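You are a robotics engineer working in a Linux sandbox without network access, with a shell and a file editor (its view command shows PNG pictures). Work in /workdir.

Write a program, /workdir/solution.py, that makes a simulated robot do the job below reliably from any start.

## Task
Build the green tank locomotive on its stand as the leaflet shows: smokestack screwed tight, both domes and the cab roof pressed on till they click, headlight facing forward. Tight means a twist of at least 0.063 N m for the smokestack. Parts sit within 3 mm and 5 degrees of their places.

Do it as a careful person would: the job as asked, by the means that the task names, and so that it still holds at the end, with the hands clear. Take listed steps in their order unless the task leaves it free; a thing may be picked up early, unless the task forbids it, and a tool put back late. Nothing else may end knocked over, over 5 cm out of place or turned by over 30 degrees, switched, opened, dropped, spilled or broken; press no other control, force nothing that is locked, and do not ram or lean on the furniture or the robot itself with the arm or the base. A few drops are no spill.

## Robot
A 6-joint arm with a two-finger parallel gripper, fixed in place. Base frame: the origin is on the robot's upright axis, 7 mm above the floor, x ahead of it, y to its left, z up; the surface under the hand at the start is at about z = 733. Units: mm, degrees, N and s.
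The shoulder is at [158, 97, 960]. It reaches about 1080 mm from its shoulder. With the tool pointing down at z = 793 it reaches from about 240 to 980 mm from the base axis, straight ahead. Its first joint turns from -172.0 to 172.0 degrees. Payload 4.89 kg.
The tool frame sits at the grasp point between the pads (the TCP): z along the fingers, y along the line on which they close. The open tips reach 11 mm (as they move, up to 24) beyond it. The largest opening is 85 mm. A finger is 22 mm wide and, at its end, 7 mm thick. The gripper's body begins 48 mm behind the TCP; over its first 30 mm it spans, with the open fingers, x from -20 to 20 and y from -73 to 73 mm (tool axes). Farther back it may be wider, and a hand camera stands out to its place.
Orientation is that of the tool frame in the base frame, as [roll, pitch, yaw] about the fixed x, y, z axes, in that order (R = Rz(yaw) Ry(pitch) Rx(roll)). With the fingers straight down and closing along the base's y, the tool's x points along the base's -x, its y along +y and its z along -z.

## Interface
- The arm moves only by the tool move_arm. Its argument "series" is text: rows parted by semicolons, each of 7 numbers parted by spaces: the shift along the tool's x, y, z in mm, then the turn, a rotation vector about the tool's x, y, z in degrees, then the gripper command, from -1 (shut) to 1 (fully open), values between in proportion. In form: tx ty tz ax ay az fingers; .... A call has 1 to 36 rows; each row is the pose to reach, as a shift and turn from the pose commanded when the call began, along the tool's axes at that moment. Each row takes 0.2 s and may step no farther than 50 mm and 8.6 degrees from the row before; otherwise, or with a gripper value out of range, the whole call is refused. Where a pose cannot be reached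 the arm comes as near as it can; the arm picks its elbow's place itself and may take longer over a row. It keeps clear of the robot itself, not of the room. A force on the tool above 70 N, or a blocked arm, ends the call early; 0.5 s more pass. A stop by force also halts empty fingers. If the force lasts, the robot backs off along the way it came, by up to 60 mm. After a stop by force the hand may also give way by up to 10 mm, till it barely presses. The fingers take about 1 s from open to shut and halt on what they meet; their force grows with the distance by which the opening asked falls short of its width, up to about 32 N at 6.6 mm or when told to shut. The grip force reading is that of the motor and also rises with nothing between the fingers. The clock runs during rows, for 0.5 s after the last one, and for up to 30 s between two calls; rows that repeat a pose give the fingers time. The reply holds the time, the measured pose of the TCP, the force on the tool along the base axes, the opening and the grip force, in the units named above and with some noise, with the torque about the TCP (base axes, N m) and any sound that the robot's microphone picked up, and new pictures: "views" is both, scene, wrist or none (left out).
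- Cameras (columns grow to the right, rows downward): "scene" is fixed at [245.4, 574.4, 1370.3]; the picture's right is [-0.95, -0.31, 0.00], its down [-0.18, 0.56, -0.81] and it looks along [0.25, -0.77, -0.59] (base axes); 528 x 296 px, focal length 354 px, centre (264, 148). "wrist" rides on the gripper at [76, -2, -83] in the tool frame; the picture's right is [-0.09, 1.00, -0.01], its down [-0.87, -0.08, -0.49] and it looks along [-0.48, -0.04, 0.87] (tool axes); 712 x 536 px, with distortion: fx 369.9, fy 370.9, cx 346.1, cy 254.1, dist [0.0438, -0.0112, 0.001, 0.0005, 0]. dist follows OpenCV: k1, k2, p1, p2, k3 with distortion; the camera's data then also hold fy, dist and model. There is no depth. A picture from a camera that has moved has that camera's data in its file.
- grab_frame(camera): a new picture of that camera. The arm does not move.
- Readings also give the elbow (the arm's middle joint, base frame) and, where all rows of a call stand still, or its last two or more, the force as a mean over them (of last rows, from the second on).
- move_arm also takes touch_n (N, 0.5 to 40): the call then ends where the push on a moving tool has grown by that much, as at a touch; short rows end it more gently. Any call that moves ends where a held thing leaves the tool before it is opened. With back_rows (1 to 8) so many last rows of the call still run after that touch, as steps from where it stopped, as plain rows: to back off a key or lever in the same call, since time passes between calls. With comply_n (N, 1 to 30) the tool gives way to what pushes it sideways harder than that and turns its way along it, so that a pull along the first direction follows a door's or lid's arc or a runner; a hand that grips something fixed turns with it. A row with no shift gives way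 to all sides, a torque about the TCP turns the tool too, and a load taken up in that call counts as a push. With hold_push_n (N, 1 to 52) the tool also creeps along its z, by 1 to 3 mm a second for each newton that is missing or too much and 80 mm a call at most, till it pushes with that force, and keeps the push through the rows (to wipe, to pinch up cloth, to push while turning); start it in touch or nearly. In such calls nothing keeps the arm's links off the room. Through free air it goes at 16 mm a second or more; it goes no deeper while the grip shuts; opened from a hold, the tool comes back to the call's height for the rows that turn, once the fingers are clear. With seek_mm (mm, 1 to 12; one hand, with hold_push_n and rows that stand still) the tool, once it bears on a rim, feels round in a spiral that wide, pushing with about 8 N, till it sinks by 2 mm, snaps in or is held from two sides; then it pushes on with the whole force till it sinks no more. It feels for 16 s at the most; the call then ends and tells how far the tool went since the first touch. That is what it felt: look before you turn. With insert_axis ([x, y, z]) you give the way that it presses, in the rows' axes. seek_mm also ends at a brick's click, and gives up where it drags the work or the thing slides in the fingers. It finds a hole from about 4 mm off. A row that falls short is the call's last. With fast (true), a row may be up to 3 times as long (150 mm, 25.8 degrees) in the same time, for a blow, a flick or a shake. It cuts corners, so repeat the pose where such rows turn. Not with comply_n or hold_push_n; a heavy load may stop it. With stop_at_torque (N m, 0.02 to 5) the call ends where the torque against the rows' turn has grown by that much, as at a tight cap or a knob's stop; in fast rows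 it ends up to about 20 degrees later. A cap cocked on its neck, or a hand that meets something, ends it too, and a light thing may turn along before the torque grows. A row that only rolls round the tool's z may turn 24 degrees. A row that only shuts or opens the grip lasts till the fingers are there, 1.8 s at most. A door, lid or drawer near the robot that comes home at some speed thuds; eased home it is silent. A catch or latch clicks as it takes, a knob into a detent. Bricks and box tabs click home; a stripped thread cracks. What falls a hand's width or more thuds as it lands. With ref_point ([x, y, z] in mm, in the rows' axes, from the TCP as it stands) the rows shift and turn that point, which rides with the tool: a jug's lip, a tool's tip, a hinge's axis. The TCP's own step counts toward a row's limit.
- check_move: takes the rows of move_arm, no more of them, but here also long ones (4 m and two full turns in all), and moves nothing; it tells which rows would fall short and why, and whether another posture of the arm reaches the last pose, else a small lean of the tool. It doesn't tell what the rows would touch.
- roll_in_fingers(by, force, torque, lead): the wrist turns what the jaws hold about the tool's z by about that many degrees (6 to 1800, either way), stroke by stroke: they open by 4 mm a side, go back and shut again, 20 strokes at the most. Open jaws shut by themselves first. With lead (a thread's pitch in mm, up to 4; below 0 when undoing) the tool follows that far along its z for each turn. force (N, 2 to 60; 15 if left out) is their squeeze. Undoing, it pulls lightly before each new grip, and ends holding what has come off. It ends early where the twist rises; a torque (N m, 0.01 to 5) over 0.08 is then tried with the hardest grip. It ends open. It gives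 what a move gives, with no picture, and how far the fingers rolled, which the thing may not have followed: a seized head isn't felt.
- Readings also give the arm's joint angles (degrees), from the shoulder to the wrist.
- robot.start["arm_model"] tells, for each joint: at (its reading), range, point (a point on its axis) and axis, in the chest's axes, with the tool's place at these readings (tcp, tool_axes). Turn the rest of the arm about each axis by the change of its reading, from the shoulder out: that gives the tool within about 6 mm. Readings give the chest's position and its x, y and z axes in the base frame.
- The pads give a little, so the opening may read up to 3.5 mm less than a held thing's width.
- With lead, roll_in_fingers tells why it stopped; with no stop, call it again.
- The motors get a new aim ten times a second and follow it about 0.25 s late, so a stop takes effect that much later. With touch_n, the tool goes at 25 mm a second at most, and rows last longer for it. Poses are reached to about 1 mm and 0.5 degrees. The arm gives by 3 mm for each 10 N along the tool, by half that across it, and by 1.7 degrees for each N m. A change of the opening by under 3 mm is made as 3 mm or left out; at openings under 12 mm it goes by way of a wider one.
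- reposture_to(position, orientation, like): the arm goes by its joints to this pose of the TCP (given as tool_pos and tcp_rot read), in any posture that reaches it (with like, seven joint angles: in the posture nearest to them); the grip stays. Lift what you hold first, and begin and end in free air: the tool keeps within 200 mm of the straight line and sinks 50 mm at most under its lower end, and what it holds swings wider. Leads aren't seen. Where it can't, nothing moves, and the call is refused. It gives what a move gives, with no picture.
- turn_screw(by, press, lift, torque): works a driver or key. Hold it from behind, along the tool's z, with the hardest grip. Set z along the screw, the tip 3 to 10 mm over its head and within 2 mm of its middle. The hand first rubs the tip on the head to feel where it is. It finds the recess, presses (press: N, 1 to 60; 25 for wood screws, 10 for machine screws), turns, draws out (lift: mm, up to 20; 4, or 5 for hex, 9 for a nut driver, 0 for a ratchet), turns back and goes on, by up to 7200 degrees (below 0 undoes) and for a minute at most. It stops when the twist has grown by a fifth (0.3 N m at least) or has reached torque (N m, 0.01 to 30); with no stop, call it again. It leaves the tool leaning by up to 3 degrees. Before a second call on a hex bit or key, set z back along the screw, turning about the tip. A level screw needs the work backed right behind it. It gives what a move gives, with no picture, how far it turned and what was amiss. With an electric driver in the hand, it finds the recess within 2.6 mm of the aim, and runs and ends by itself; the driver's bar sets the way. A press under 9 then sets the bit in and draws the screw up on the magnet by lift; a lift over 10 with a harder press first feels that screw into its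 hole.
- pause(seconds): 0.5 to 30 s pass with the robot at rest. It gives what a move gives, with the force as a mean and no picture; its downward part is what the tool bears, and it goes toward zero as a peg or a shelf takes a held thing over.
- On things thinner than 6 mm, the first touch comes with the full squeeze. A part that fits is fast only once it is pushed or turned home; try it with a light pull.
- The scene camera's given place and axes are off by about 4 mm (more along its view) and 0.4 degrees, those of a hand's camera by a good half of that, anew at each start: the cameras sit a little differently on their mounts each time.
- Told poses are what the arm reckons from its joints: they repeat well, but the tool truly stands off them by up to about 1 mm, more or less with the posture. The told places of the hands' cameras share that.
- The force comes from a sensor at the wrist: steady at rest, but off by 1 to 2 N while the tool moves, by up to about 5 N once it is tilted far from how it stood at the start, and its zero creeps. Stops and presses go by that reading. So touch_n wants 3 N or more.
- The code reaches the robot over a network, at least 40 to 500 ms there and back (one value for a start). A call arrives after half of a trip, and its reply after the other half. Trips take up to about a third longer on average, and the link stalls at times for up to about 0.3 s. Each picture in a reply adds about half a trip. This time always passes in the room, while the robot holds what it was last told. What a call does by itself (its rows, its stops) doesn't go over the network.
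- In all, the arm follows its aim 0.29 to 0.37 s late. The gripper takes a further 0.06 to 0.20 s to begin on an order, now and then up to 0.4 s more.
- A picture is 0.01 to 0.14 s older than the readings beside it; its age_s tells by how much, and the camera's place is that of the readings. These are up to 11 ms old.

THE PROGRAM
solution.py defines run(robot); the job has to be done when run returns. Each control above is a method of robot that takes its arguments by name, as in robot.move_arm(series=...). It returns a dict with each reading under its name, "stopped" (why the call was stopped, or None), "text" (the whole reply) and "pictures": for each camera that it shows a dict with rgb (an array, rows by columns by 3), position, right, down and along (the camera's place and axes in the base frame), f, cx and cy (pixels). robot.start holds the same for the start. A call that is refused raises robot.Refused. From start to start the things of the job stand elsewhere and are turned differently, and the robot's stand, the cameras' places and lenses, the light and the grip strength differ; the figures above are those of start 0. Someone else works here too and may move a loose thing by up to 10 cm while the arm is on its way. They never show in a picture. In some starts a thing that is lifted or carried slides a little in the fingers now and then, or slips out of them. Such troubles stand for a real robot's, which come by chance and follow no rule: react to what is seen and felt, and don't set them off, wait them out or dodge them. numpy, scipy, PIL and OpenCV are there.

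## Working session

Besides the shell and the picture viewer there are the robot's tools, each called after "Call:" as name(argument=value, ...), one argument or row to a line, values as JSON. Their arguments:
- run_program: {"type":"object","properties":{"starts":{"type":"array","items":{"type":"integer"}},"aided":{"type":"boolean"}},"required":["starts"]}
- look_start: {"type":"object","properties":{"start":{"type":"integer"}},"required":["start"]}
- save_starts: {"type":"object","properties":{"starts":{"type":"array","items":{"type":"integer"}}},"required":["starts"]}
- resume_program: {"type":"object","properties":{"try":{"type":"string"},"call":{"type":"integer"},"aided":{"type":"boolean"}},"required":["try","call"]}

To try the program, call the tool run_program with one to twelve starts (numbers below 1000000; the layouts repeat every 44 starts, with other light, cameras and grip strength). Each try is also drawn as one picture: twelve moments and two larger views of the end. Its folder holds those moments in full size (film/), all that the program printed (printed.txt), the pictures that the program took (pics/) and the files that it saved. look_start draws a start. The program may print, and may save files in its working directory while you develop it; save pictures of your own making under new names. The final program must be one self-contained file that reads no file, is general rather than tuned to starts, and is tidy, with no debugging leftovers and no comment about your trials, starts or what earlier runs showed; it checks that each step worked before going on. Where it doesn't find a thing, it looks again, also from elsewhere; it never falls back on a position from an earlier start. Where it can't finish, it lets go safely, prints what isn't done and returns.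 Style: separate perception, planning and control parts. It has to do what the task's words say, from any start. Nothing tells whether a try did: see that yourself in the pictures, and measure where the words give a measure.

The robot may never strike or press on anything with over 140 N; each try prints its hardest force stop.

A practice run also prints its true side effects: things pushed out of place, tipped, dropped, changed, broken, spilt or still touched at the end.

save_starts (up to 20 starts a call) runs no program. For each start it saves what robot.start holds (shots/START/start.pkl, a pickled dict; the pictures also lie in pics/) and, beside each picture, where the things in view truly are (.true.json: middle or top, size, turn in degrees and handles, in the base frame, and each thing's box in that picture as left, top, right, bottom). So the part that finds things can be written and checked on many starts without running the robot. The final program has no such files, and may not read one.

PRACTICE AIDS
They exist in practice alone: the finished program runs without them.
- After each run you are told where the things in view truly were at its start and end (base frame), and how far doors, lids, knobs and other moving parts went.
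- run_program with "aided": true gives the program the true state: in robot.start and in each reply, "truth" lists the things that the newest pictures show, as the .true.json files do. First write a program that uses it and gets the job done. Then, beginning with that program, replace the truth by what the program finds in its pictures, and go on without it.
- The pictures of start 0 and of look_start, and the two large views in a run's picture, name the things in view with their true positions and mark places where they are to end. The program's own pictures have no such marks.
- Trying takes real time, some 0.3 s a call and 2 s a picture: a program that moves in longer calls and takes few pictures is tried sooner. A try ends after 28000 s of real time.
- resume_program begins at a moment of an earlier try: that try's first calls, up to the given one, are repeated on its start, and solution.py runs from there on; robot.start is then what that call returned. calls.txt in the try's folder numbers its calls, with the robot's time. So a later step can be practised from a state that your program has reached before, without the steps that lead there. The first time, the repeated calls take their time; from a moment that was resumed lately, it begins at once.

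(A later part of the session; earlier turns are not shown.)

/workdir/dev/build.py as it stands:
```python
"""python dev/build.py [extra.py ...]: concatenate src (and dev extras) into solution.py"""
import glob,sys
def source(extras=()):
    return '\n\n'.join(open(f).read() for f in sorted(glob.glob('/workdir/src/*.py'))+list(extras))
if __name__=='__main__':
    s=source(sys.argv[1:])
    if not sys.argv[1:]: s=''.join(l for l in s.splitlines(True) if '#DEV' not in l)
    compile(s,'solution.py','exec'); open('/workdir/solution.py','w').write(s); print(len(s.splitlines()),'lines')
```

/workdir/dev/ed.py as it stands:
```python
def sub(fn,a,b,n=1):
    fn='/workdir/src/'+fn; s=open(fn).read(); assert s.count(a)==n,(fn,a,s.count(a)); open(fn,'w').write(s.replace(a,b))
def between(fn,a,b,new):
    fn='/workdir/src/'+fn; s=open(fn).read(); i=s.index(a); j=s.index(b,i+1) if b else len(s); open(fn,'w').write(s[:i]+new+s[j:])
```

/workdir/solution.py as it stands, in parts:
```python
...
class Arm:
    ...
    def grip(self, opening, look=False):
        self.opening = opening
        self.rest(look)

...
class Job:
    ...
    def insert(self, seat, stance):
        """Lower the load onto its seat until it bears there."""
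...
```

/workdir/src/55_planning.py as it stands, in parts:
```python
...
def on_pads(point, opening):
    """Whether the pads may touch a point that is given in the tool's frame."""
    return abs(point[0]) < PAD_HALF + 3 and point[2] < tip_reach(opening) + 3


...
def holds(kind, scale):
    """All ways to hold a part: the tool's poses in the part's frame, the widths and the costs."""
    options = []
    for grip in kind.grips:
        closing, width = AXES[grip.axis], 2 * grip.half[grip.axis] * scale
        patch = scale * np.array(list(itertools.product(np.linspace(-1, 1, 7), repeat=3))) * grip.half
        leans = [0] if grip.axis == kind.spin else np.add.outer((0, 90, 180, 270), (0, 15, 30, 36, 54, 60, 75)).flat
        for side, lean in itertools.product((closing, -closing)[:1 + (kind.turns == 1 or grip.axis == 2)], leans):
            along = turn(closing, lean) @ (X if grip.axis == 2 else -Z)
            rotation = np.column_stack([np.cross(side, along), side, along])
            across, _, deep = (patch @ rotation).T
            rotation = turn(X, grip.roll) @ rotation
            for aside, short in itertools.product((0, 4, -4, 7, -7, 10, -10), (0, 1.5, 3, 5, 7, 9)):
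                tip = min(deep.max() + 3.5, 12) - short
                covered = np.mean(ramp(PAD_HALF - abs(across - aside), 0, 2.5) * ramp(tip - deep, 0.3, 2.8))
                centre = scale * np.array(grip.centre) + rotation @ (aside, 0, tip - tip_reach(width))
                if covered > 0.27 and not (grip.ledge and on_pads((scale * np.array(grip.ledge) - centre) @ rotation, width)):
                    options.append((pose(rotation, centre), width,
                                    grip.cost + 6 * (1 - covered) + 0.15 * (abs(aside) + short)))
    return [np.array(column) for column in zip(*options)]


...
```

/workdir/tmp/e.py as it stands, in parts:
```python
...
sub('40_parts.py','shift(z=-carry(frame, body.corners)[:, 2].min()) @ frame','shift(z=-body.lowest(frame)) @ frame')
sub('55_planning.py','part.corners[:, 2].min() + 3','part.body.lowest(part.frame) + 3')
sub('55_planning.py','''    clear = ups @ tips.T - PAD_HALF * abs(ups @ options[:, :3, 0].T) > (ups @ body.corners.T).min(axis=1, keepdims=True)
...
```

View /workdir/tmp/a.jpg

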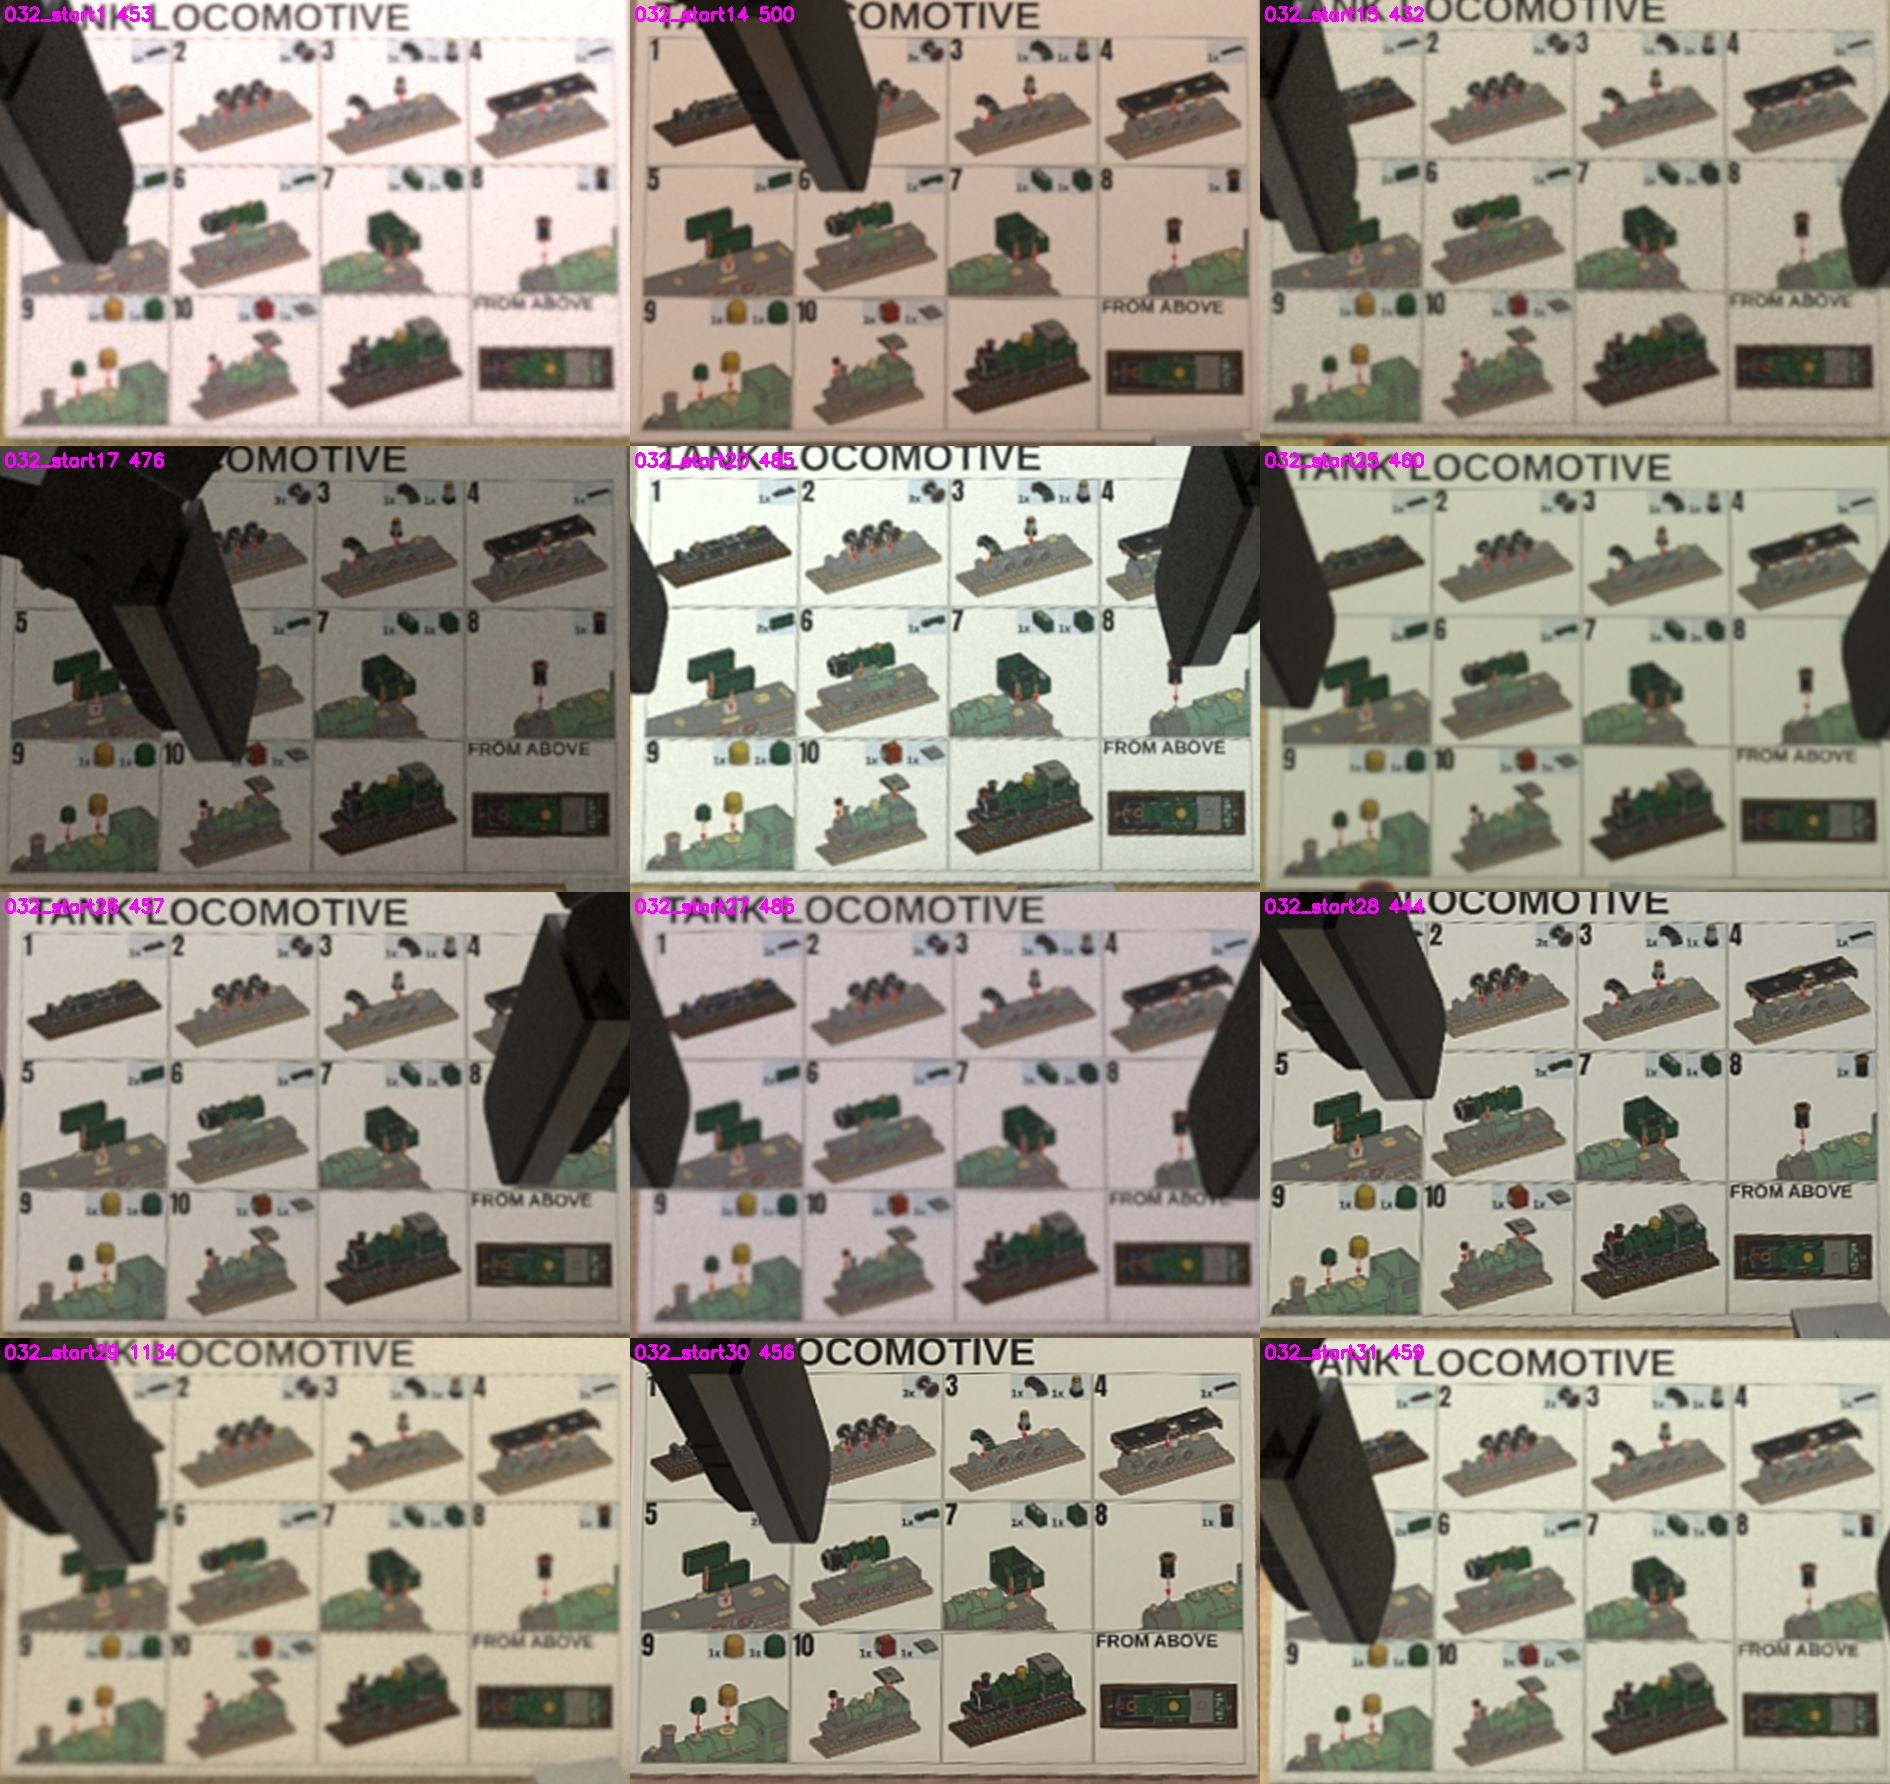

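```bash
cd /workdir && sed -n 1,135p src/40_parts.py
```

```text
# ======================================================================================
# Perception: finding loose parts by their colours and edges
# ======================================================================================

# Colours are logarithms of ratios to the mat's: lightness and its spread, tint (red over
# green, green over blue), and the tint's spread along and across its hue.
COLOURS = {
    GREEN: (-0.96, 0.35, (-0.34, 0.30), 0.18, 0.09), BLACK: (-1.20, 0.33, (0.025, 0.02), 0.05, 0.03),
    BRASS: (-0.70, 0.45, (0.20, 0.82), 0.30, 0.07), RED: (-1.05, 0.35, (0.60, 0.08), 0.22, 0.16),
    STEEL: (-0.42, 0.28, (0.025, 0.04), 0.06, 0.02), GREY: (-0.38, 0.22, (0.022, 0.06), 0.02, 0.01),
    COPPER: (-0.85, 0.40, (0.38, 0.34), 0.20, 0.07), SPOKES: (-1.25, 0.35, (0.55, 0.07), 0.25, 0.16),
    COAL: (-1.15, 0.30, (-0.23, 0.22), 0.20, 0.05), BROWN: (-1.10, 0.35, (0.36, 0.30), 0.14, 0.08),
    MAT: (-0.08, 0.20, (0.001, 0.004), 0.014, 0.008), PLY: (-0.25, 0.28, (0.14, 0.28), 0.15, 0.025)}
PART_MATERIALS = range(BROWN)
STRAY_COLOUR = -4.5
SURE = 1000             # evidence is kept in whole numbers from -SURE to SURE, to spare memory


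def likelihood(colours, lightness, spread, tint, along, across):
    """The log density of each pixel's colour for a material."""
    hue = unit(tint)
    axes = np.array([(1 / spread, 0, 0), (0, *hue / along), (0, *hue[::-1] * (1, -1) / across)])
    scaled = cv2.transform(colours, np.column_stack([axes, -axes @ (lightness, *tint)]))
    squares = cv2.transform(scaled * scaled, np.ones((1, 3)))
    return np.maximum(-0.5 * squares - math.log(15.75 * spread * along * across), STRAY_COLOUR)


def board_inset(view, site):
    """For each pixel, how far inside the board's edge its ray meets the board's plane."""
    pixels = grid(*map(np.arange, view.size), 1).astype(np.float32)
    rays, eye = cv2.transform(pixels, view.camera[:3, :3] @ np.linalg.inv(view.lens)), view.camera[:3, 3]
    rays *= (site.board.frame[2, 3] - eye[2]) / np.minimum(rays[..., 2:], -0.01)
    return site.on_board(eye + rays)[1].astype(np.float32)


def colour_evidence(view, site):
    """For each pixel and material, how surely it shows that rather than the empty workplace."""
    inside = board_inset(view, site)
    leaflet, model = view.cover(placed([site.leaflet]), 2), view.cover(placed(site.model), 2)
    bare = view.free & ~leaflet & ~model & ~view.cover(placed(site.loose), 2)
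    logs = np.log(view.smooth + 10)

    def typical(region, otherwise):
        if region.sum() < 4000:
            return otherwise
        values = logs[region][::7]
        return np.median(values[values.sum(axis=1) >= np.percentile(values.sum(axis=1), 35)], axis=0)

    site.mat = typical(bare & (inside > BOARD_RIM + 3), site.mat)
    site.wood = typical(bare & (inside < -8) & (inside > -45), site.mat + site.wood) - site.mat
    mixing = np.array([(1 / 3, 1 / 3, 1 / 3), (1, -1, 0), (0, 1, -1)])
    colours = cv2.transform(logs, np.column_stack([mixing, -mixing @ site.mat]))
    density = {material: likelihood(colours, *colour) for material, colour in COLOURS.items()}
    lightness, *tint = mixing @ site.wood
    wood = likelihood(colours, lightness - 0.1, 0.22, tint, 0.05, 0.02)

    ply = view.cover(placed([site.board]), 2, PLY) | (abs(inside + 2) < BOARD_RIM + 5)
    regions = {material: view.cover(placed(site.model), 2, material) for material in density}
    backdrop = np.where(inside < 3, wood, STRAY_COLOUR)
    for material, region in (regions | {MAT: inside > 1, PLY: ply}).items():
        backdrop = np.where(region, np.maximum(backdrop, density[material]), backdrop)
    table = cv2.erode((view.free & ((wood > 0) | (inside > 0))).astype(np.uint8), np.ones((5, 5)))
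    if table.any():
        cv2.fillConvexPoly(table, cv2.convexHull(cv2.findNonZero(table)), 1)
    weight = np.float32(SURE) * (view.free & ~leaflet & ((table > 0) | (inside > -30)))
    shine = glint(colours, np.array(tint), view.focal / (view.camera[2, 3] - site.board.frame[2, 3]))
    least = {STEEL: np.maximum(np.where(model, -1, shine), np.where(inside < 15, -0.3, -1))}
    return np.dstack([(weight * np.clip((density[material] - backdrop) / 4, least.get(material, -1), 1)).astype(np.int16)
                      for material in PART_MATERIALS])


def glint(colours, wood, pixels_per_mm):
    """From -1 to 1, whether each pixel lies among the pale streaks that polished steel shows."""
    size = 2 * round(1.6 * pixels_per_mm) + 1
    disc = cv2.getStructuringElement(cv2.MORPH_ELLIPSE, (size, size))
    streaks = cv2.morphologyEx(colours[..., 0], cv2.MORPH_TOPHAT, disc)
    mirrored_wood = np.clip(colours[..., 1:] @ wood / (wood @ wood), 0, 0.5)[..., None] * wood
    pale = ramp(np.linalg.norm(colours[..., 1:] - mirrored_wood, axis=2), 0.2, 0.1)
    return 2 * pale * ramp(cv2.dilate(streaks * pale, disc), 0.03, 0.12) - 1


def surface(body, eye, count):
    """About count points that a body shows to an eye in its frame, their materials, and the area seen."""
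    across = swing(Z, body.centre - eye)
    flat = (body.corners - body.centre) @ across
    low, size = flat.min(axis=0)[:2] * 1.1, np.ptp(flat, axis=0)[:2] * 1.1
    spots = low + size * (np.outer(np.arange(2 * count), (0.7548776662, 0.5698402910)) % 1)
    rays = unit(body.centre + spots @ across[:, :2].T - eye)
    depth, material, _ = body.cast(eye, rays)
    hit = material >= 0
    return eye + rays[hit] * depth[hit, None], material[hit], size.prod() * hit.mean()


def resting(body, up):
    """The pose of a body that lies on z = 0 with its middle over the origin."""
    frame = pose(swing(up, Z)) @ shift(*-body.centre)
    return shift(z=-body.lowest(frame)) @ frame


def twins(kind, body, frame):
    """A pose, and those quarter turns of it on the ground that could be mistaken for it."""
    axis = int(abs(frame[2, :3]).argmax())
    period = 90 if axis == kind.spin else max(90, 360 // kind.turns) if axis == 2 else 360
    return [frame, *(frame @ shift(*body.centre) @ turned(AXES[axis], angle) @ shift(*-body.centre)
                     for angle in range(90, period, 90))]


def standing(site, thing):
    """Ranks rival fits: by merit, by the area they explain, and by whether the part lies as is to be expected."""
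    area = surface(thing.body, carry(inverse(thing.frame), thing.centre + 300 * Z), 100)[2]
    usual = abs(angle_between(thing.frame[:3, 2], Z) - angle_between(thing.kind.rests[0], Z)) < 35
    return thing.merit * area ** 0.25 * (1.15 if usual else 1.2 if thing.kind in site.misfits else 1)


@cache
def templates(body, kind):
    """For each way a part may rest: its poses at all headings, their points, the materials and the area."""
    result = []
    for up in kind.rests:
        rest = resting(body, up)
        eyes = carry(inverse(rest), [turn(Z, a) @ (200, 0, 400) for a in range(0, 360, 60)])
        points, materials, areas = zip(*(surface(body, eye, 16) for eye in eyes))
        period = 15 if kind.spin is not None and abs(up[kind.spin]) == 1 else 360 / kind.turns if abs(up[2]) == 1 else 360
        headings = np.linspace(0, period, math.ceil(period / min(15, 450 / body.radius)), endpoint=False)
        frames = np.array([turned(Z, a) @ rest for a in headings])
        result.append((frames, carry(frames, np.vstack(points)), np.concatenate(materials), np.mean(areas)))
    return result


class Search:
    """Explains what stands out from the empty workplace in some views as parts of the kit."""

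    CELL, LAYERS, BORDER = 3.0, 19, 38

    def __init__(self, site, views):
```

```bash
cd /workdir && python - <<'E'
import sys; sys.path.insert(0,'dev')
from ed import sub
sub('55_planning.py','''                if covered > 0.27 and not (grip.ledge and on_pads((scale * np.array(grip.ledge) - centre) @ rotation, width)):
''','''                pivots = grip.ledge and on_pads((scale * np.array(grip.ledge) - centre) @ rotation, width)
                if covered > 0.27 and not pivots:
''')
E
python dev/build.py && python -c "
import solution as s
print([len(s.holds(k,0.97)[0]) for k in s.LARGEST_FIRST])" ; rm -rf __pycache__; cp solution.py tmp/final_v4.py; cp -r src tmp/src_v4; md5sum solution.py; tail -5 solution.py; df -h /workdir | tail -1
```

```text
2494 lines
[15316, 11448, 4704, 8012, 11208, 5264, 1132, 4172, 3894, 1706, 682, 596, 8120]
140ca76854456e5d99945a5a03cda8a5  solution.py
        print("Not done: " + "; ".join(faults) + "." if faults else "The locomotive is built.")


def run(robot):
    Job(robot).run()
/dev/vda        252G  7.6G   74G  10% /
```

Call:
run_program(
  starts=[32,33,34,35,36,37,38,39,40,41,42,43],
)

```text
start 32: the program ran to its end; ended at 1254 s after 448 calls; force stops 0; side effects: none; picture: runs/037_start32/film.png
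truly, at the start (base frame, mm): red driving wheelset middle [366.0, -297.0, 760.0], turned -89.0 degrees; red driving wheelset middle [653.0, -261.0, 760.0], turned 56.0 degrees; red driving wheelset middle [551.0, -397.0, 760.0], turned -157.0 degrees; can motor middle [519.0, -199.0, 764.0], turned -125.0 degrees; cylinder block middle [95.0, -450.0, 756.0], turned -75.0 degrees; running board middle [348.0, -402.0, 757.0], turned 21.0 degrees; side tank middle [594.0, -243.0, 760.0], turned 142.0 degrees; side tank middle [545.0, -505.0, 760.0], turned 96.0 degrees; green boiler middle [193.0, -604.0, 769.0], turned -133.0 degrees; green cab middle [63.0, -592.0, 769.0], turned -129.0 degrees; coal bunker middle [716.0, -293.0, 759.0], turned -129.0 degrees; red headlight middle [180.0, -454.0, 753.0], turned 58.0 degrees; cab roof middle [135.0, -700.0, 754.0], turned -99.0 degrees; smokestack middle [207.0, -424.0, 754.0], turned -113.0 degrees; locomotive frame stand middle [403.0, -484.0, 775.0], turned -147.0 degrees; tank locomotive kit board middle [377.0, -443.0, 745.0], turned -147.0 degrees
truly, at the end (base frame, mm): red driving wheelset middle [378.0, -501.0, 778.0], turned -147.0 degrees; red driving wheelset middle [407.0, -483.0, 778.0], turned 33.0 degrees; red driving wheelset middle [438.0, -463.0, 778.0], turned -147.0 degrees; cylinder block middle [463.0, -446.0, 783.0], turned 33.0 degrees; running board middle [404.0, -485.0, 793.0], turned -147.0 degrees; side tank middle [389.0, -466.0, 811.0], turned -148.0 degrees; side tank middle [415.0, -505.0, 811.0], turned 35.0 degrees; green boiler middle [425.0, -471.0, 820.0], turned -148.0 degrees; green cab middle [357.0, -515.0, 820.0], turned -147.0 degrees; coal bunker middle [332.0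, -531.0, 810.0], turned 33.0 degrees; red headlight middle [473.0, -441.0, 842.0], turned -149.0 degrees; cab roof middle [357.0, -515.0, 845.0], turned -147.0 degrees; smokestack middle [457.0, -451.0, 846.0], turned -59.0 degrees; green sand dome middle [427.0, -469.0, 842.0], turned 101.0 degrees; brass steam dome middle [397.0, -488.0, 844.0], turned 66.0 degrees; locomotive frame stand middle [404.0, -484.0, 775.0], turned -147.0 degrees
The locomotive is built.

start 33: the program ran to its end; ended at 1290 s after 434 calls; force stops 0; side effects: none; picture: runs/037_start33/film.png
truly, at the start (base frame, mm): red driving wheelset middle [622.0, -32.0, 768.0], turned 152.0 degrees; red driving wheelset middle [717.0, -8.0, 768.0], turned -70.0 degrees; red driving wheelset middle [841.0, -121.0, 768.0], turned -110.0 degrees; can motor middle [714.0, -326.0, 771.0], turned 135.0 degrees; cylinder block middle [702.0, -113.0, 764.0], turned -89.0 degrees; running board middle [501.0, -284.0, 765.0], turned 64.0 degrees; side tank middle [541.0, -112.0, 767.0], turned 28.0 degrees; side tank middle [823.0, -54.0, 767.0], turned -22.0 degrees; green boiler middle [377.0, -609.0, 776.0], turned 90.0 degrees; green cab middle [413.0, -286.0, 776.0], turned -87.0 degrees; coal bunker middle [287.0, -485.0, 767.0], turned -136.0 degrees; red headlight middle [417.0, -619.0, 761.0], turned -143.0 degrees; cab roof middle [455.0, -446.0, 761.0], turned 36.0 degrees; smokestack middle [516.0, -144.0, 761.0], turned -38.0 degrees; green sand dome middle [610.0, -442.0, 761.0], turned 63.0 degrees; brass steam dome middle [272.0, -562.0, 763.0], turned -11.0 degrees
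truly, at the end (base frame, mm): red driving wheelset middle [598.0, -343.0, 785.0], turned 52.0 degrees; red driving wheelset middle [620.0, -315.0, 785.0], turned -128.0 degrees; red driving wheelset middle [577.0, -371.0, 785.0], turned -128.0 degrees; cylinder block middle [639.0, -291.0, 790.0], turned -128.0 degrees; running board middle [596.0, -346.0, 800.0], turned -128.0 degrees; side tank middle [614.0, -362.0, 818.0], turned 53.0 degrees; side tank middle [577.0, -334.0, 818.0], turned 51.0 degrees; green boiler middle [612.0, -327.0, 827.0], turned -128.0 degrees; green cab middle [562.0, -391.0, 827.0], turned -128.0 degrees; coal bunker middle [545.0, -414.0, 817.0], turned 52.0 degrees; red headlight middle [646.0, -282.0, 849.0], turned -128.0 degrees; cab roof middle [562.0, -391.0, 852.0], turned 52.0 degrees; smokestack middle [635.0, -297.0, 853.0], turned -5.0 degrees; green sand dome middle [613.0, -325.0, 849.0], turned 94.0 degrees; brass steam dome middle [592.0, -353.0, 851.0], turned -9.0 degrees; locomotive frame stand middle [596.0, -346.0, 783.0], turned -128.0 degrees
The locomotive is built.

start 34: the program ran to its end; ended at 1305 s after 457 calls; force stops 0; side effects: none; picture: runs/037_start34/film.png
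truly, at the start (base frame, mm): red driving wheelset middle [640.0, -108.0, 761.0], turned -52.0 degrees; red driving wheelset middle [723.0, 258.0, 761.0], turned 32.0 degrees; red driving wheelset middle [592.0, 139.0, 761.0], turned 3.0 degrees; can motor middle [473.0, 253.0, 765.0], turned -56.0 degrees; cylinder block middle [639.0, -29.0, 757.0], turned -2.0 degrees; running board middle [420.0, -9.0, 758.0], turned 82.0 degrees; side tank middle [641.0, 184.0, 761.0], turned 165.0 degrees; side tank middle [455.0, 178.0, 761.0], turned -99.0 degrees; green boiler middle [539.0, -242.0, 770.0], turned -179.0 degrees; green cab middle [298.0, -401.0, 767.0], turned 87.0 degrees; coal bunker middle [327.0, -254.0, 760.0], turned 166.0 degrees; red headlight middle [404.0, -150.0, 755.0], turned -22.0 degrees; cab roof middle [562.0, -320.0, 755.0], turned 143.0 degrees; smokestack middle [295.0, -334.0, 746.0], turned -153.0 degrees; brass steam dome middle [490.0, -368.0, 757.0], turned -119.0 degrees; locomotive frame stand middle [566.0, -61.0, 776.0], turned -102.0 degrees
truly, at the end (base frame, mm): red driving wheelset middle [575.0, -25.0, 778.0], turned -102.0 degrees; red driving wheelset middle [568.0, -57.0, 778.0], turned 78.0 degrees; red driving wheelset middle [560.0, -91.0, 778.0], turned -102.0 degrees; cylinder block middle [581.0, 5.0, 783.0], turned -103.0 degrees; running board middle [566.0, -61.0, 792.0], turned -102.0 degrees; side tank middle [544.0, -58.0, 810.0], turned 77.0 degrees; side tank middle [587.0, -68.0, 810.0], turned -102.0 degrees; green boiler middle [571.0, -38.0, 819.0], turned -103.0 degrees; green cab middle [555.0, -114.0, 819.0], turned 78.0 degrees; coal bunker middle [549.0, -141.0, 809.0], turned -102.0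 degrees; red headlight middle [583.0, 15.0, 840.0], turned -103.0 degrees; cab roof middle [555.0, -114.0, 843.0], turned 78.0 degrees; smokestack middle [579.0, -2.0, 844.0], turned 128.0 degrees; green sand dome middle [572.0, -36.0, 840.0], turned 154.0 degrees; brass steam dome middle [564.0, -69.0, 842.0], turned -98.0 degrees; locomotive frame stand middle [566.0, -61.0, 776.0], turned -102.0 degrees
The locomotive is built.

start 35: the program ran to its end; ended at 1588 s after 599 calls; force stops 0; side effects: none; picture: runs/037_start35/film.png
truly, at the start (base frame, mm): red driving wheelset middle [440.0, -196.0, 763.0], turned -49.0 degrees; red driving wheelset middle [728.0, -197.0, 763.0], turned -72.0 degrees; red driving wheelset middle [539.0, -9.0, 763.0], turned -178.0 degrees; can motor middle [611.0, 35.0, 766.0], turned -173.0 degrees; cylinder block middle [644.0, -75.0, 759.0], turned -147.0 degrees; running board middle [478.0, -241.0, 760.0], turned 53.0 degrees; side tank middle [647.0, 21.0, 762.0], turned -90.0 degrees; side tank middle [827.0, -27.0, 762.0], turned 170.0 degrees; green boiler middle [512.0, -518.0, 772.0], turned 58.0 degrees; green cab middle [459.0, -605.0, 772.0], turned 73.0 degrees; coal bunker middle [442.0, -427.0, 762.0], turned -128.0 degrees; red headlight middle [476.0, -484.0, 756.0], turned 71.0 degrees; cab roof middle [272.0, -494.0, 756.0], turned -24.0 degrees; smokestack middle [342.0, -352.0, 756.0], turned -61.0 degrees; green sand dome middle [389.0, -330.0, 756.0], turned 63.0 degrees; locomotive frame stand middle [576.0, -314.0, 778.0], turned -122.0 degrees
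truly, at the end (base frame, mm): red driving wheelset middle [560.0, -342.0, 781.0], turned -122.0 degrees; red driving wheelset middle [597.0, -281.0, 781.0], turned -122.0 degrees; red driving wheelset middle [579.0, -311.0, 781.0], turned -122.0 degrees; cylinder block middle [614.0, -255.0, 786.0], turned -122.0 degrees; running board middle [577.0, -315.0, 796.0], turned -122.0 degrees; side tank middle [556.0, -304.0, 814.0], turned -124.0 degrees; side tank middle [596.0, -329.0, 814.0], turned -122.0 degrees; green boiler middle [590.0, -293.0, 823.0], turned -123.0 degrees; green cab middle [547.0, -363.0, 823.0], turned 58.0 degrees; coal bunker middle [531.0, -388.0, 814.0], turned -122.0 degrees; red headlight middle [621.0, -245.0, 845.0], turned -123.0 degrees; cab roof middle [547.0, -363.0, 849.0], turned 58.0 degrees; smokestack middle [610.0, -261.0, 850.0], turned 62.0 degrees; green sand dome middle [591.0, -291.0, 846.0], turned 79.0 degrees; brass steam dome middle [572.0, -321.0, 848.0], turned -22.0 degrees; locomotive frame stand middle [577.0, -315.0, 778.0], turned -122.0 degrees
The locomotive is built.

start 36: the program ran to its end; ended at 1641 s after 536 calls; force stops 0; side effects: none; picture: runs/037_start36/film.png
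truly, at the start (base frame, mm): red driving wheelset middle [340.0, -431.0, 755.0], turned -13.0 degrees; red driving wheelset middle [555.0, -488.0, 755.0], turned -4.0 degrees; red driving wheelset middle [743.0, -342.0, 751.0], turned -130.0 degrees; can motor middle [722.0, -208.0, 758.0], turned -173.0 degrees; cylinder block middle [607.0, -253.0, 751.0], turned 33.0 degrees; running board middle [486.0, -227.0, 752.0], turned 39.0 degrees; side tank middle [635.0, -139.0, 754.0], turned -109.0 degrees; side tank middle [362.0, -306.0, 754.0], turned 158.0 degrees; green boiler middle [326.0, -642.0, 763.0], turned -107.0 degrees; green cab middle [96.0, -522.0, 761.0], turned 83.0 degrees; coal bunker middle [193.0, -521.0, 754.0], turned -15.0 degrees; red headlight middle [177.0, -679.0, 748.0], turned 17.0 degrees; cab roof middle [254.0, -471.0, 749.0], turned 157.0 degrees; smokestack middle [613.0, -493.0, 740.0], turned -158.0 degrees; green sand dome middle [273.0, -626.0, 749.0], turned -156.0 degrees; brass steam dome middle [134.0, -582.0, 751.0], turned 91.0 degrees
truly, at the end (base frame, mm): red driving wheelset middle [447.0, -473.0, 771.0], turned 43.0 degrees; red driving wheelset middle [472.0, -450.0, 771.0], turned 43.0 degrees; red driving wheelset middle [496.0, -426.0, 771.0], turned -137.0 degrees; cylinder block middle [517.0, -406.0, 776.0], turned 44.0 degrees; running board middle [468.0, -452.0, 786.0], turned -137.0 degrees; side tank middle [452.0, -437.0, 803.0], turned -138.0 degrees; side tank middle [482.0, -470.0, 803.0], turned -136.0 degrees; green boiler middle [485.0, -435.0, 812.0], turned -138.0 degrees; green cab middle [429.0, -489.0, 812.0], turned 43.0 degrees; coal bunker middle [408.0, -508.0, 803.0], turned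 43.0 degrees; red headlight middle [525.0, -399.0, 833.0], turned -137.0 degrees; cab roof middle [429.0, -489.0, 836.0], turned -137.0 degrees; smokestack middle [512.0, -411.0, 837.0], turned -112.0 degrees; green sand dome middle [487.0, -434.0, 834.0], turned -179.0 degrees; brass steam dome middle [462.0, -457.0, 835.0], turned 92.0 degrees; locomotive frame stand middle [468.0, -452.0, 769.0], turned -137.0 degrees
Not done: the smokestack is not fastened.

start 37: the program ran to its end; ended at 948 s after 315 calls; force stops 0; side effects: none; picture: runs/037_start37/film.png
truly, at the start (base frame, mm): red driving wheelset middle [726.0, -90.0, 771.0], turned 91.0 degrees; red driving wheelset middle [867.0, -64.0, 771.0], turned -154.0 degrees; red driving wheelset middle [770.0, 73.0, 771.0], turned -68.0 degrees; can motor middle [694.0, -25.0, 774.0], turned -105.0 degrees; cylinder block middle [535.0, -107.0, 763.0], turned 172.0 degrees; running board middle [555.0, -247.0, 768.0], turned 45.0 degrees; side tank middle [813.0, -60.0, 771.0], turned -112.0 degrees; side tank middle [611.0, -81.0, 771.0], turned 151.0 degrees; green boiler middle [695.0, -357.0, 780.0], turned -125.0 degrees; green cab middle [544.0, -582.0, 780.0], turned -168.0 degrees; coal bunker middle [428.0, -625.0, 762.0], turned -99.0 degrees; red headlight middle [663.0, -488.0, 756.0], turned -60.0 degrees; cab roof middle [418.0, -317.0, 765.0], turned 132.0 degrees; smokestack middle [487.0, -181.0, 761.0], turned 147.0 degrees; green sand dome middle [370.0, -397.0, 765.0], turned -21.0 degrees; brass steam dome middle [449.0, -377.0, 767.0], turned 34.0 degrees
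truly, at the end (base frame, mm): red driving wheelset middle [676.0, -260.0, 788.0], turned 55.0 degrees; red driving wheelset middle [657.0, -288.0, 788.0], turned -125.0 degrees; red driving wheelset middle [638.0, -316.0, 788.0], turned -125.0 degrees; can motor middle [647.0, -302.0, 808.0], turned -125.0 degrees; cylinder block middle [693.0, -236.0, 793.0], turned -124.0 degrees; running board middle [655.0, -291.0, 802.0], turned -125.0 degrees; side tank middle [635.0, -280.0, 820.0], turned -125.0 degrees; side tank middle [672.0, -305.0, 820.0], turned -125.0 degrees; green boiler middle [695.0, -357.0, 780.0], turned -125.0 degrees; green cab middle [544.0, -582.0, 780.0], turned -168.0 degrees; coal bunker middle [428.0, -625.0, 762.0], turned -99.0 degrees; red headlight middle [663.0, -488.0, 756.0], turned -60.0 degrees; cab roof middle [418.0, -317.0, 765.0], turned 132.0 degrees; smokestack middle [487.0, -181.0, 761.0], turned 147.0 degrees; brass steam dome middle [449.0, -377.0, 767.0], turned 34.0 degrees; locomotive frame stand middle [655.0, -291.0, 786.0], turned -125.0 degrees
Not done: the boiler could not be put on: the hand cannot get at it; still to be put on: boiler, cab, coal bunker, smokestack, sand dome, steam dome, cab roof, headlight.

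start 38: the program ran to its end; ended at 1683 s after 612 calls; force stops 0; side effects: none; picture: runs/037_start38/film.png
truly, at the start (base frame, mm): red driving wheelset middle [459.0, -294.0, 758.0], turned -49.0 degrees; red driving wheelset middle [278.0, -409.0, 758.0], turned -173.0 degrees; red driving wheelset middle [707.0, -460.0, 754.0], turned -113.0 degrees; can motor middle [530.0, -559.0, 761.0], turned 132.0 degrees; cylinder block middle [650.0, -392.0, 754.0], turned 19.0 degrees; running board middle [306.0, -495.0, 755.0], turned -143.0 degrees; side tank middle [587.0, -267.0, 758.0], turned -25.0 degrees; side tank middle [710.0, -398.0, 758.0], turned 81.0 degrees; green boiler middle [117.0, -787.0, 767.0], turned 139.0 degrees; green cab middle [217.0, -623.0, 767.0], turned -57.0 degrees; coal bunker middle [-16.0, -671.0, 757.0], turned -66.0 degrees; red headlight middle [231.0, -683.0, 751.0], turned 61.0 degrees; cab roof middle [141.0, -665.0, 752.0], turned -146.0 degrees; smokestack middle [132.0, -538.0, 752.0], turned -93.0 degrees; green sand dome middle [214.0, -832.0, 743.0], turned 48.0 degrees; brass steam dome middle [256.0, -763.0, 754.0], turned 167.0 degrees
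truly, at the end (base frame, mm): red driving wheelset middle [408.0, -545.0, 775.0], turned -143.0 degrees; red driving wheelset middle [353.0, -587.0, 775.0], turned 37.0 degrees; red driving wheelset middle [380.0, -566.0, 775.0], turned -143.0 degrees; cylinder block middle [433.0, -527.0, 780.0], turned 37.0 degrees; running board middle [377.0, -568.0, 790.0], turned -143.0 degrees; side tank middle [389.0, -588.0, 808.0], turned -142.0 degrees; side tank middle [362.0, -551.0, 808.0], turned 35.0 degrees; green boiler middle [397.0, -553.0, 817.0], turned -144.0 degrees; green cab middle [333.0, -602.0, 817.0], turned 37.0 degrees; coal bunker middle [309.0, -620.0, 808.0], turned 39.0 degrees; red headlight middle [442.0, -520.0, 839.0], turned -144.0 degrees; cab roof middle [333.0, -602.0, 842.0], turned -143.0 degrees; smokestack middle [427.0, -531.0, 843.0], turned -150.0 degrees; green sand dome middle [399.0, -552.0, 839.0], turned 23.0 degrees; brass steam dome middle [370.0, -572.0, 841.0], turned -153.0 degrees; locomotive frame stand middle [377.0, -568.0, 773.0], turned -143.0 degrees
The locomotive is built.

start 39: the program ran to its end; ended at 1418 s after 530 calls; force stops 0; side effects: none; picture: runs/037_start39/film.png
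truly, at the start (base frame, mm): red driving wheelset middle [543.0, -41.0, 757.0], turned 104.0 degrees; red driving wheelset middle [608.0, -27.0, 757.0], turned -55.0 degrees; red driving wheelset middle [629.0, -135.0, 757.0], turned -19.0 degrees; can motor middle [513.0, -98.0, 761.0], turned 165.0 degrees; cylinder block middle [381.0, -201.0, 749.0], turned 103.0 degrees; running board middle [426.0, -320.0, 754.0], turned -120.0 degrees; side tank middle [545.0, -176.0, 757.0], turned -115.0 degrees; side tank middle [661.0, 3.0, 757.0], turned 84.0 degrees; green boiler middle [410.0, -531.0, 766.0], turned 58.0 degrees; green cab middle [262.0, -519.0, 766.0], turned 92.0 degrees; coal bunker middle [230.0, -473.0, 756.0], turned -61.0 degrees; red headlight middle [322.0, -619.0, 750.0], turned -141.0 degrees; cab roof middle [229.0, -603.0, 751.0], turned 95.0 degrees; smokestack middle [465.0, -678.0, 742.0], turned 139.0 degrees; green sand dome middle [301.0, -383.0, 751.0], turned -118.0 degrees; brass steam dome middle [576.0, -431.0, 753.0], turned -30.0 degrees
truly, at the end (base frame, mm): red driving wheelset middle [534.0, -355.0, 775.0], turned 54.0 degrees; red driving wheelset middle [556.0, -327.0, 775.0], turned 54.0 degrees; red driving wheelset middle [513.0, -385.0, 775.0], turned -126.0 degrees; cylinder block middle [574.0, -302.0, 780.0], turned 54.0 degrees; running board middle [532.0, -358.0, 790.0], turned -126.0 degrees; side tank middle [549.0, -374.0, 808.0], turned -127.0 degrees; side tank middle [512.0, -346.0, 808.0], turned 52.0 degrees; green boiler middle [547.0, -338.0, 818.0], turned -127.0 degrees; green cab middle [499.0, -404.0, 818.0], turned 54.0 degrees; coal bunker middle [480.0, -428.0, 808.0], turned 54.0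 degrees; red headlight middle [581.0, -293.0, 839.0], turned -128.0 degrees; cab roof middle [499.0, -404.0, 843.0], turned 54.0 degrees; smokestack middle [570.0, -308.0, 844.0], turned 89.0 degrees; green sand dome middle [548.0, -336.0, 840.0], turned -101.0 degrees; brass steam dome middle [526.0, -364.0, 842.0], turned -6.0 degrees; locomotive frame stand middle [532.0, -358.0, 773.0], turned -126.0 degrees
The locomotive is built.

start 40: the program ran to its end; ended at 1359 s after 484 calls; force stops 0; side effects: none; picture: runs/037_start40/film.png
truly, at the start (base frame, mm): red driving wheelset middle [727.0, 103.0, 772.0], turned -171.0 degrees; red driving wheelset middle [672.0, 71.0, 772.0], turned -40.0 degrees; red driving wheelset middle [730.0, 29.0, 772.0], turned -8.0 degrees; can motor middle [827.0, 20.0, 775.0], turned -3.0 degrees; cylinder block middle [438.0, -329.0, 768.0], turned -109.0 degrees; running board middle [450.0, -147.0, 769.0], turned -132.0 degrees; side tank middle [489.0, -28.0, 771.0], turned 54.0 degrees; side tank middle [552.0, -14.0, 771.0], turned 75.0 degrees; green boiler middle [460.0, -535.0, 778.0], turned -60.0 degrees; green cab middle [272.0, -278.0, 781.0], turned -61.0 degrees; coal bunker middle [631.0, 120.0, 771.0], turned 158.0 degrees; red headlight middle [353.0, -174.0, 765.0], turned 97.0 degrees; cab roof middle [412.0, -378.0, 765.0], turned 101.0 degrees; smokestack middle [620.0, -255.0, 765.0], turned 173.0 degrees; green sand dome middle [282.0, -478.0, 765.0], turned 1.0 degrees; brass steam dome middle [463.0, -12.0, 767.0], turned -8.0 degrees
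truly, at the end (base frame, mm): red driving wheelset middle [540.0, -240.0, 789.0], turned -125.0 degrees; red driving wheelset middle [561.0, -212.0, 789.0], turned -125.0 degrees; red driving wheelset middle [582.0, -181.0, 789.0], turned 55.0 degrees; cylinder block middle [600.0, -156.0, 795.0], turned -125.0 degrees; running board middle [559.0, -214.0, 804.0], turned -125.0 degrees; side tank middle [539.0, -202.0, 823.0], turned 53.0 degrees; side tank middle [577.0, -229.0, 823.0], turned 56.0 degrees; green boiler middle [573.0, -193.0, 832.0], turned -126.0 degrees; green cab middle [527.0, -261.0, 832.0], turned 55.0 degrees; coal bunker middle [509.0, -285.0, 822.0], turned -126.0 degrees; red headlight middle [607.0, -147.0, 854.0], turned -126.0 degrees; cab roof middle [527.0, -261.0, 858.0], turned -125.0 degrees; smokestack middle [596.0, -162.0, 859.0], turned 171.0 degrees; green sand dome middle [575.0, -191.0, 855.0], turned 17.0 degrees; brass steam dome middle [554.0, -220.0, 857.0], turned -29.0 degrees; locomotive frame stand middle [559.0, -214.0, 787.0], turned -125.0 degrees
The locomotive is built.

start 41: the program ran to its end; ended at 1554 s after 507 calls; force stops 0; side effects: none; picture: runs/037_start41/film.png
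truly, at the start (base frame, mm): red driving wheelset middle [601.0, -105.0, 763.0], turned 21.0 degrees; red driving wheelset middle [720.0, -128.0, 763.0], turned 119.0 degrees; red driving wheelset middle [573.0, -218.0, 763.0], turned -53.0 degrees; can motor middle [666.0, -358.0, 767.0], turned 112.0 degrees; cylinder block middle [624.0, -259.0, 760.0], turned -35.0 degrees; running board middle [379.0, -257.0, 760.0], turned 52.0 degrees; side tank middle [502.0, -213.0, 763.0], turned -144.0 degrees; side tank middle [745.0, -194.0, 763.0], turned -97.0 degrees; green boiler middle [252.0, -678.0, 772.0], turned 95.0 degrees; green cab middle [236.0, -396.0, 772.0], turned 147.0 degrees; coal bunker middle [121.0, -614.0, 754.0], turned 4.0 degrees; red headlight middle [428.0, -360.0, 757.0], turned 56.0 degrees; cab roof middle [95.0, -441.0, 756.0], turned -153.0 degrees; tank locomotive kit board middle [447.0, -367.0, 749.0], turned -143.0 degrees; locomotive frame stand middle [475.0, -405.0, 778.0], turned -143.0 degrees
truly, at the end (base frame, mm): red driving wheelset middle [453.0, -425.0, 780.0], turned 37.0 degrees; red driving wheelset middle [506.0, -385.0, 780.0], turned 36.0 degrees; red driving wheelset middle [479.0, -405.0, 780.0], turned -143.0 degrees; cylinder block middle [530.0, -367.0, 785.0], turned -143.0 degrees; running board middle [476.0, -407.0, 794.0], turned -143.0 degrees; side tank middle [462.0, -390.0, 812.0], turned -145.0 degrees; side tank middle [489.0, -426.0, 812.0], turned -143.0 degrees; green boiler middle [495.0, -393.0, 821.0], turned -144.0 degrees; green cab middle [434.0, -439.0, 821.0], turned -144.0 degrees; coal bunker middle [411.0, -456.0, 811.0], turned -143.0 degrees; red headlight middle [539.0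, -361.0, 841.0], turned -144.0 degrees; cab roof middle [434.0, -439.0, 845.0], turned -144.0 degrees; smokestack middle [525.0, -371.0, 846.0], turned -168.0 degrees; green sand dome middle [497.0, -391.0, 842.0], turned -128.0 degrees; brass steam dome middle [470.0, -411.0, 844.0], turned 48.0 degrees; locomotive frame stand middle [476.0, -407.0, 778.0], turned -143.0 degrees
The locomotive is built.

start 42: the program ran to its end; ended at 1385 s after 639 calls; force stops 0; side effects: none; picture: runs/037_start42/film.png
truly, at the start (base frame, mm): red driving wheelset middle [551.0, -137.0, 771.0], turned 175.0 degrees; red driving wheelset middle [731.0, -156.0, 771.0], turned -26.0 degrees; red driving wheelset middle [586.0, -169.0, 771.0], turned 139.0 degrees; can motor middle [268.0, -281.0, 765.0], turned 166.0 degrees; cylinder block middle [183.0, -486.0, 767.0], turned -51.0 degrees; running board middle [385.0, -295.0, 768.0], turned -108.0 degrees; side tank middle [489.0, -159.0, 770.0], turned -52.0 degrees; side tank middle [754.0, -299.0, 754.0], turned -138.0 degrees; green boiler middle [361.0, -556.0, 779.0], turned -180.0 degrees; green cab middle [121.0, -523.0, 779.0], turned 179.0 degrees; coal bunker middle [634.0, -80.0, 770.0], turned 162.0 degrees; cab roof middle [200.0, -658.0, 762.0], turned 150.0 degrees; locomotive frame stand middle [468.0, -379.0, 785.0], turned -140.0 degrees; tank locomotive kit board middle [438.0, -344.0, 756.0], turned -140.0 degrees; tank locomotive leaflet middle [604.0, -602.0, 882.0], turned -138.0 degrees
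truly, at the end (base frame, mm): red driving wheelset middle [442.0, -401.0, 787.0], turned -140.0 degrees; red driving wheelset middle [492.0, -358.0, 787.0], turned 40.0 degrees; red driving wheelset middle [467.0, -380.0, 787.0], turned 40.0 degrees; can motor middle [268.0, -281.0, 765.0], turned 166.0 degrees; cylinder block middle [515.0, -340.0, 792.0], turned 40.0 degrees; running board middle [385.0, -295.0, 768.0], turned -108.0 degrees; side tank middle [489.0, -159.0, 770.0], turned -52.0 degrees; side tank middle [754.0, -299.0, 754.0], turned -138.0 degrees; green boiler middle [361.0, -556.0, 779.0], turned -180.0 degrees; green cab middle [121.0, -523.0, 779.0], turned 179.0 degrees; coal bunker middle [634.0, -80.0, 770.0], turned 162.0 degrees; red headlight middle [307.0, -434.0, 764.0], turned -79.0 degrees; cab roof middle [199.0, -659.0, 762.0], turned 149.0 degrees; smokestack middle [293.0, -624.0, 764.0], turned 154.0 degrees; brass steam dome middle [235.0, -604.0, 766.0], turned 37.0 degrees; locomotive frame stand middle [464.0, -382.0, 785.0], turned -140.0 degrees
Not done: the motor could not be put on: it was not found; still to be put on: motor, running board, left side tank, right side tank, boiler, cab, coal bunker, smokestack, sand dome, steam dome, cab roof, headlight.

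start 43: the program ran to its end; ended at 1608 s after 559 calls; force stops 0; side effects: none; picture: runs/037_start43/film.png
truly, at the start (base frame, mm): red driving wheelset middle [587.0, -243.0, 762.0], turned 176.0 degrees; red driving wheelset middle [670.0, -157.0, 762.0], turned -177.0 degrees; red driving wheelset middle [638.0, -240.0, 762.0], turned 107.0 degrees; can motor middle [554.0, -622.0, 765.0], turned 91.0 degrees; cylinder block middle [410.0, -382.0, 758.0], turned 97.0 degrees; running board middle [497.0, -402.0, 759.0], turned 37.0 degrees; side tank middle [499.0, -283.0, 761.0], turned -39.0 degrees; side tank middle [465.0, -311.0, 761.0], turned -179.0 degrees; green boiler middle [371.0, -560.0, 771.0], turned 106.0 degrees; green cab middle [207.0, -555.0, 771.0], turned -67.0 degrees; coal bunker middle [775.0, -261.0, 761.0], turned -106.0 degrees; cab roof middle [297.0, -449.0, 753.0], turned 29.0 degrees; green sand dome middle [407.0, -496.0, 756.0], turned 139.0 degrees; brass steam dome middle [303.0, -623.0, 758.0], turned -173.0 degrees
truly, at the end (base frame, mm): red driving wheelset middle [562.0, -492.0, 779.0], turned -137.0 degrees; red driving wheelset middle [614.0, -445.0, 779.0], turned -137.0 degrees; red driving wheelset middle [588.0, -468.0, 779.0], turned -137.0 degrees; cylinder block middle [636.0, -424.0, 784.0], turned 43.0 degrees; running board middle [585.0, -471.0, 794.0], turned -137.0 degrees; side tank middle [599.0, -490.0, 812.0], turned 43.0 degrees; side tank middle [568.0, -456.0, 812.0], turned 41.0 degrees; green boiler middle [603.0, -454.0, 822.0], turned -137.0 degrees; green cab middle [544.0, -509.0, 822.0], turned 43.0 degrees; coal bunker middle [523.0, -529.0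, 812.0], turned 43.0 degrees; red headlight middle [644.0, -416.0, 843.0], turned -137.0 degrees; cab roof middle [544.0, -509.0, 847.0], turned 43.0 degrees; smokestack middle [631.0, -429.0, 848.0], turned 62.0 degrees; green sand dome middle [605.0, -453.0, 844.0], turned 153.0 degrees; brass steam dome middle [579.0, -477.0, 846.0], turned -171.0 degrees; locomotive frame stand middle [585.0, -471.0, 777.0], turned -137.0 degrees
The locomotive is built.
```

```bash
cd /workdir; ls runs/037_start36 runs/037_start36/film; grep -n "roll_in" runs/037_start36/calls.txt | cut -c1-200 | head -40; for s in 32 33 34 35 38 39 40 41 43; do echo $s $(grep -c roll_in runs/037_start$s/calls.txt); done
```

```text
runs/037_start36:
calls.txt
film
film.png
pics
printed.txt
solution.py

runs/037_start36/film:
00_0s.png
01_35s.png
02_112s.png
03_165s.png
04_241s.png
05_388s.png
06_542s.png
07_831s.png
08_973s.png
09_1151s.png
10_1431s.png
11_1641s.png
341:341 1034.9 s roll_in_fingers
347:347 1081.0 s roll_in_fingers
353:353 1120.2 s roll_in_fingers
368:368 1169.6 s roll_in_fingers
383:383 1220.9 s roll_in_fingers
32 2
33 3
34 3
35 2
38 3
39 3
40 3
41 3
43 3
```

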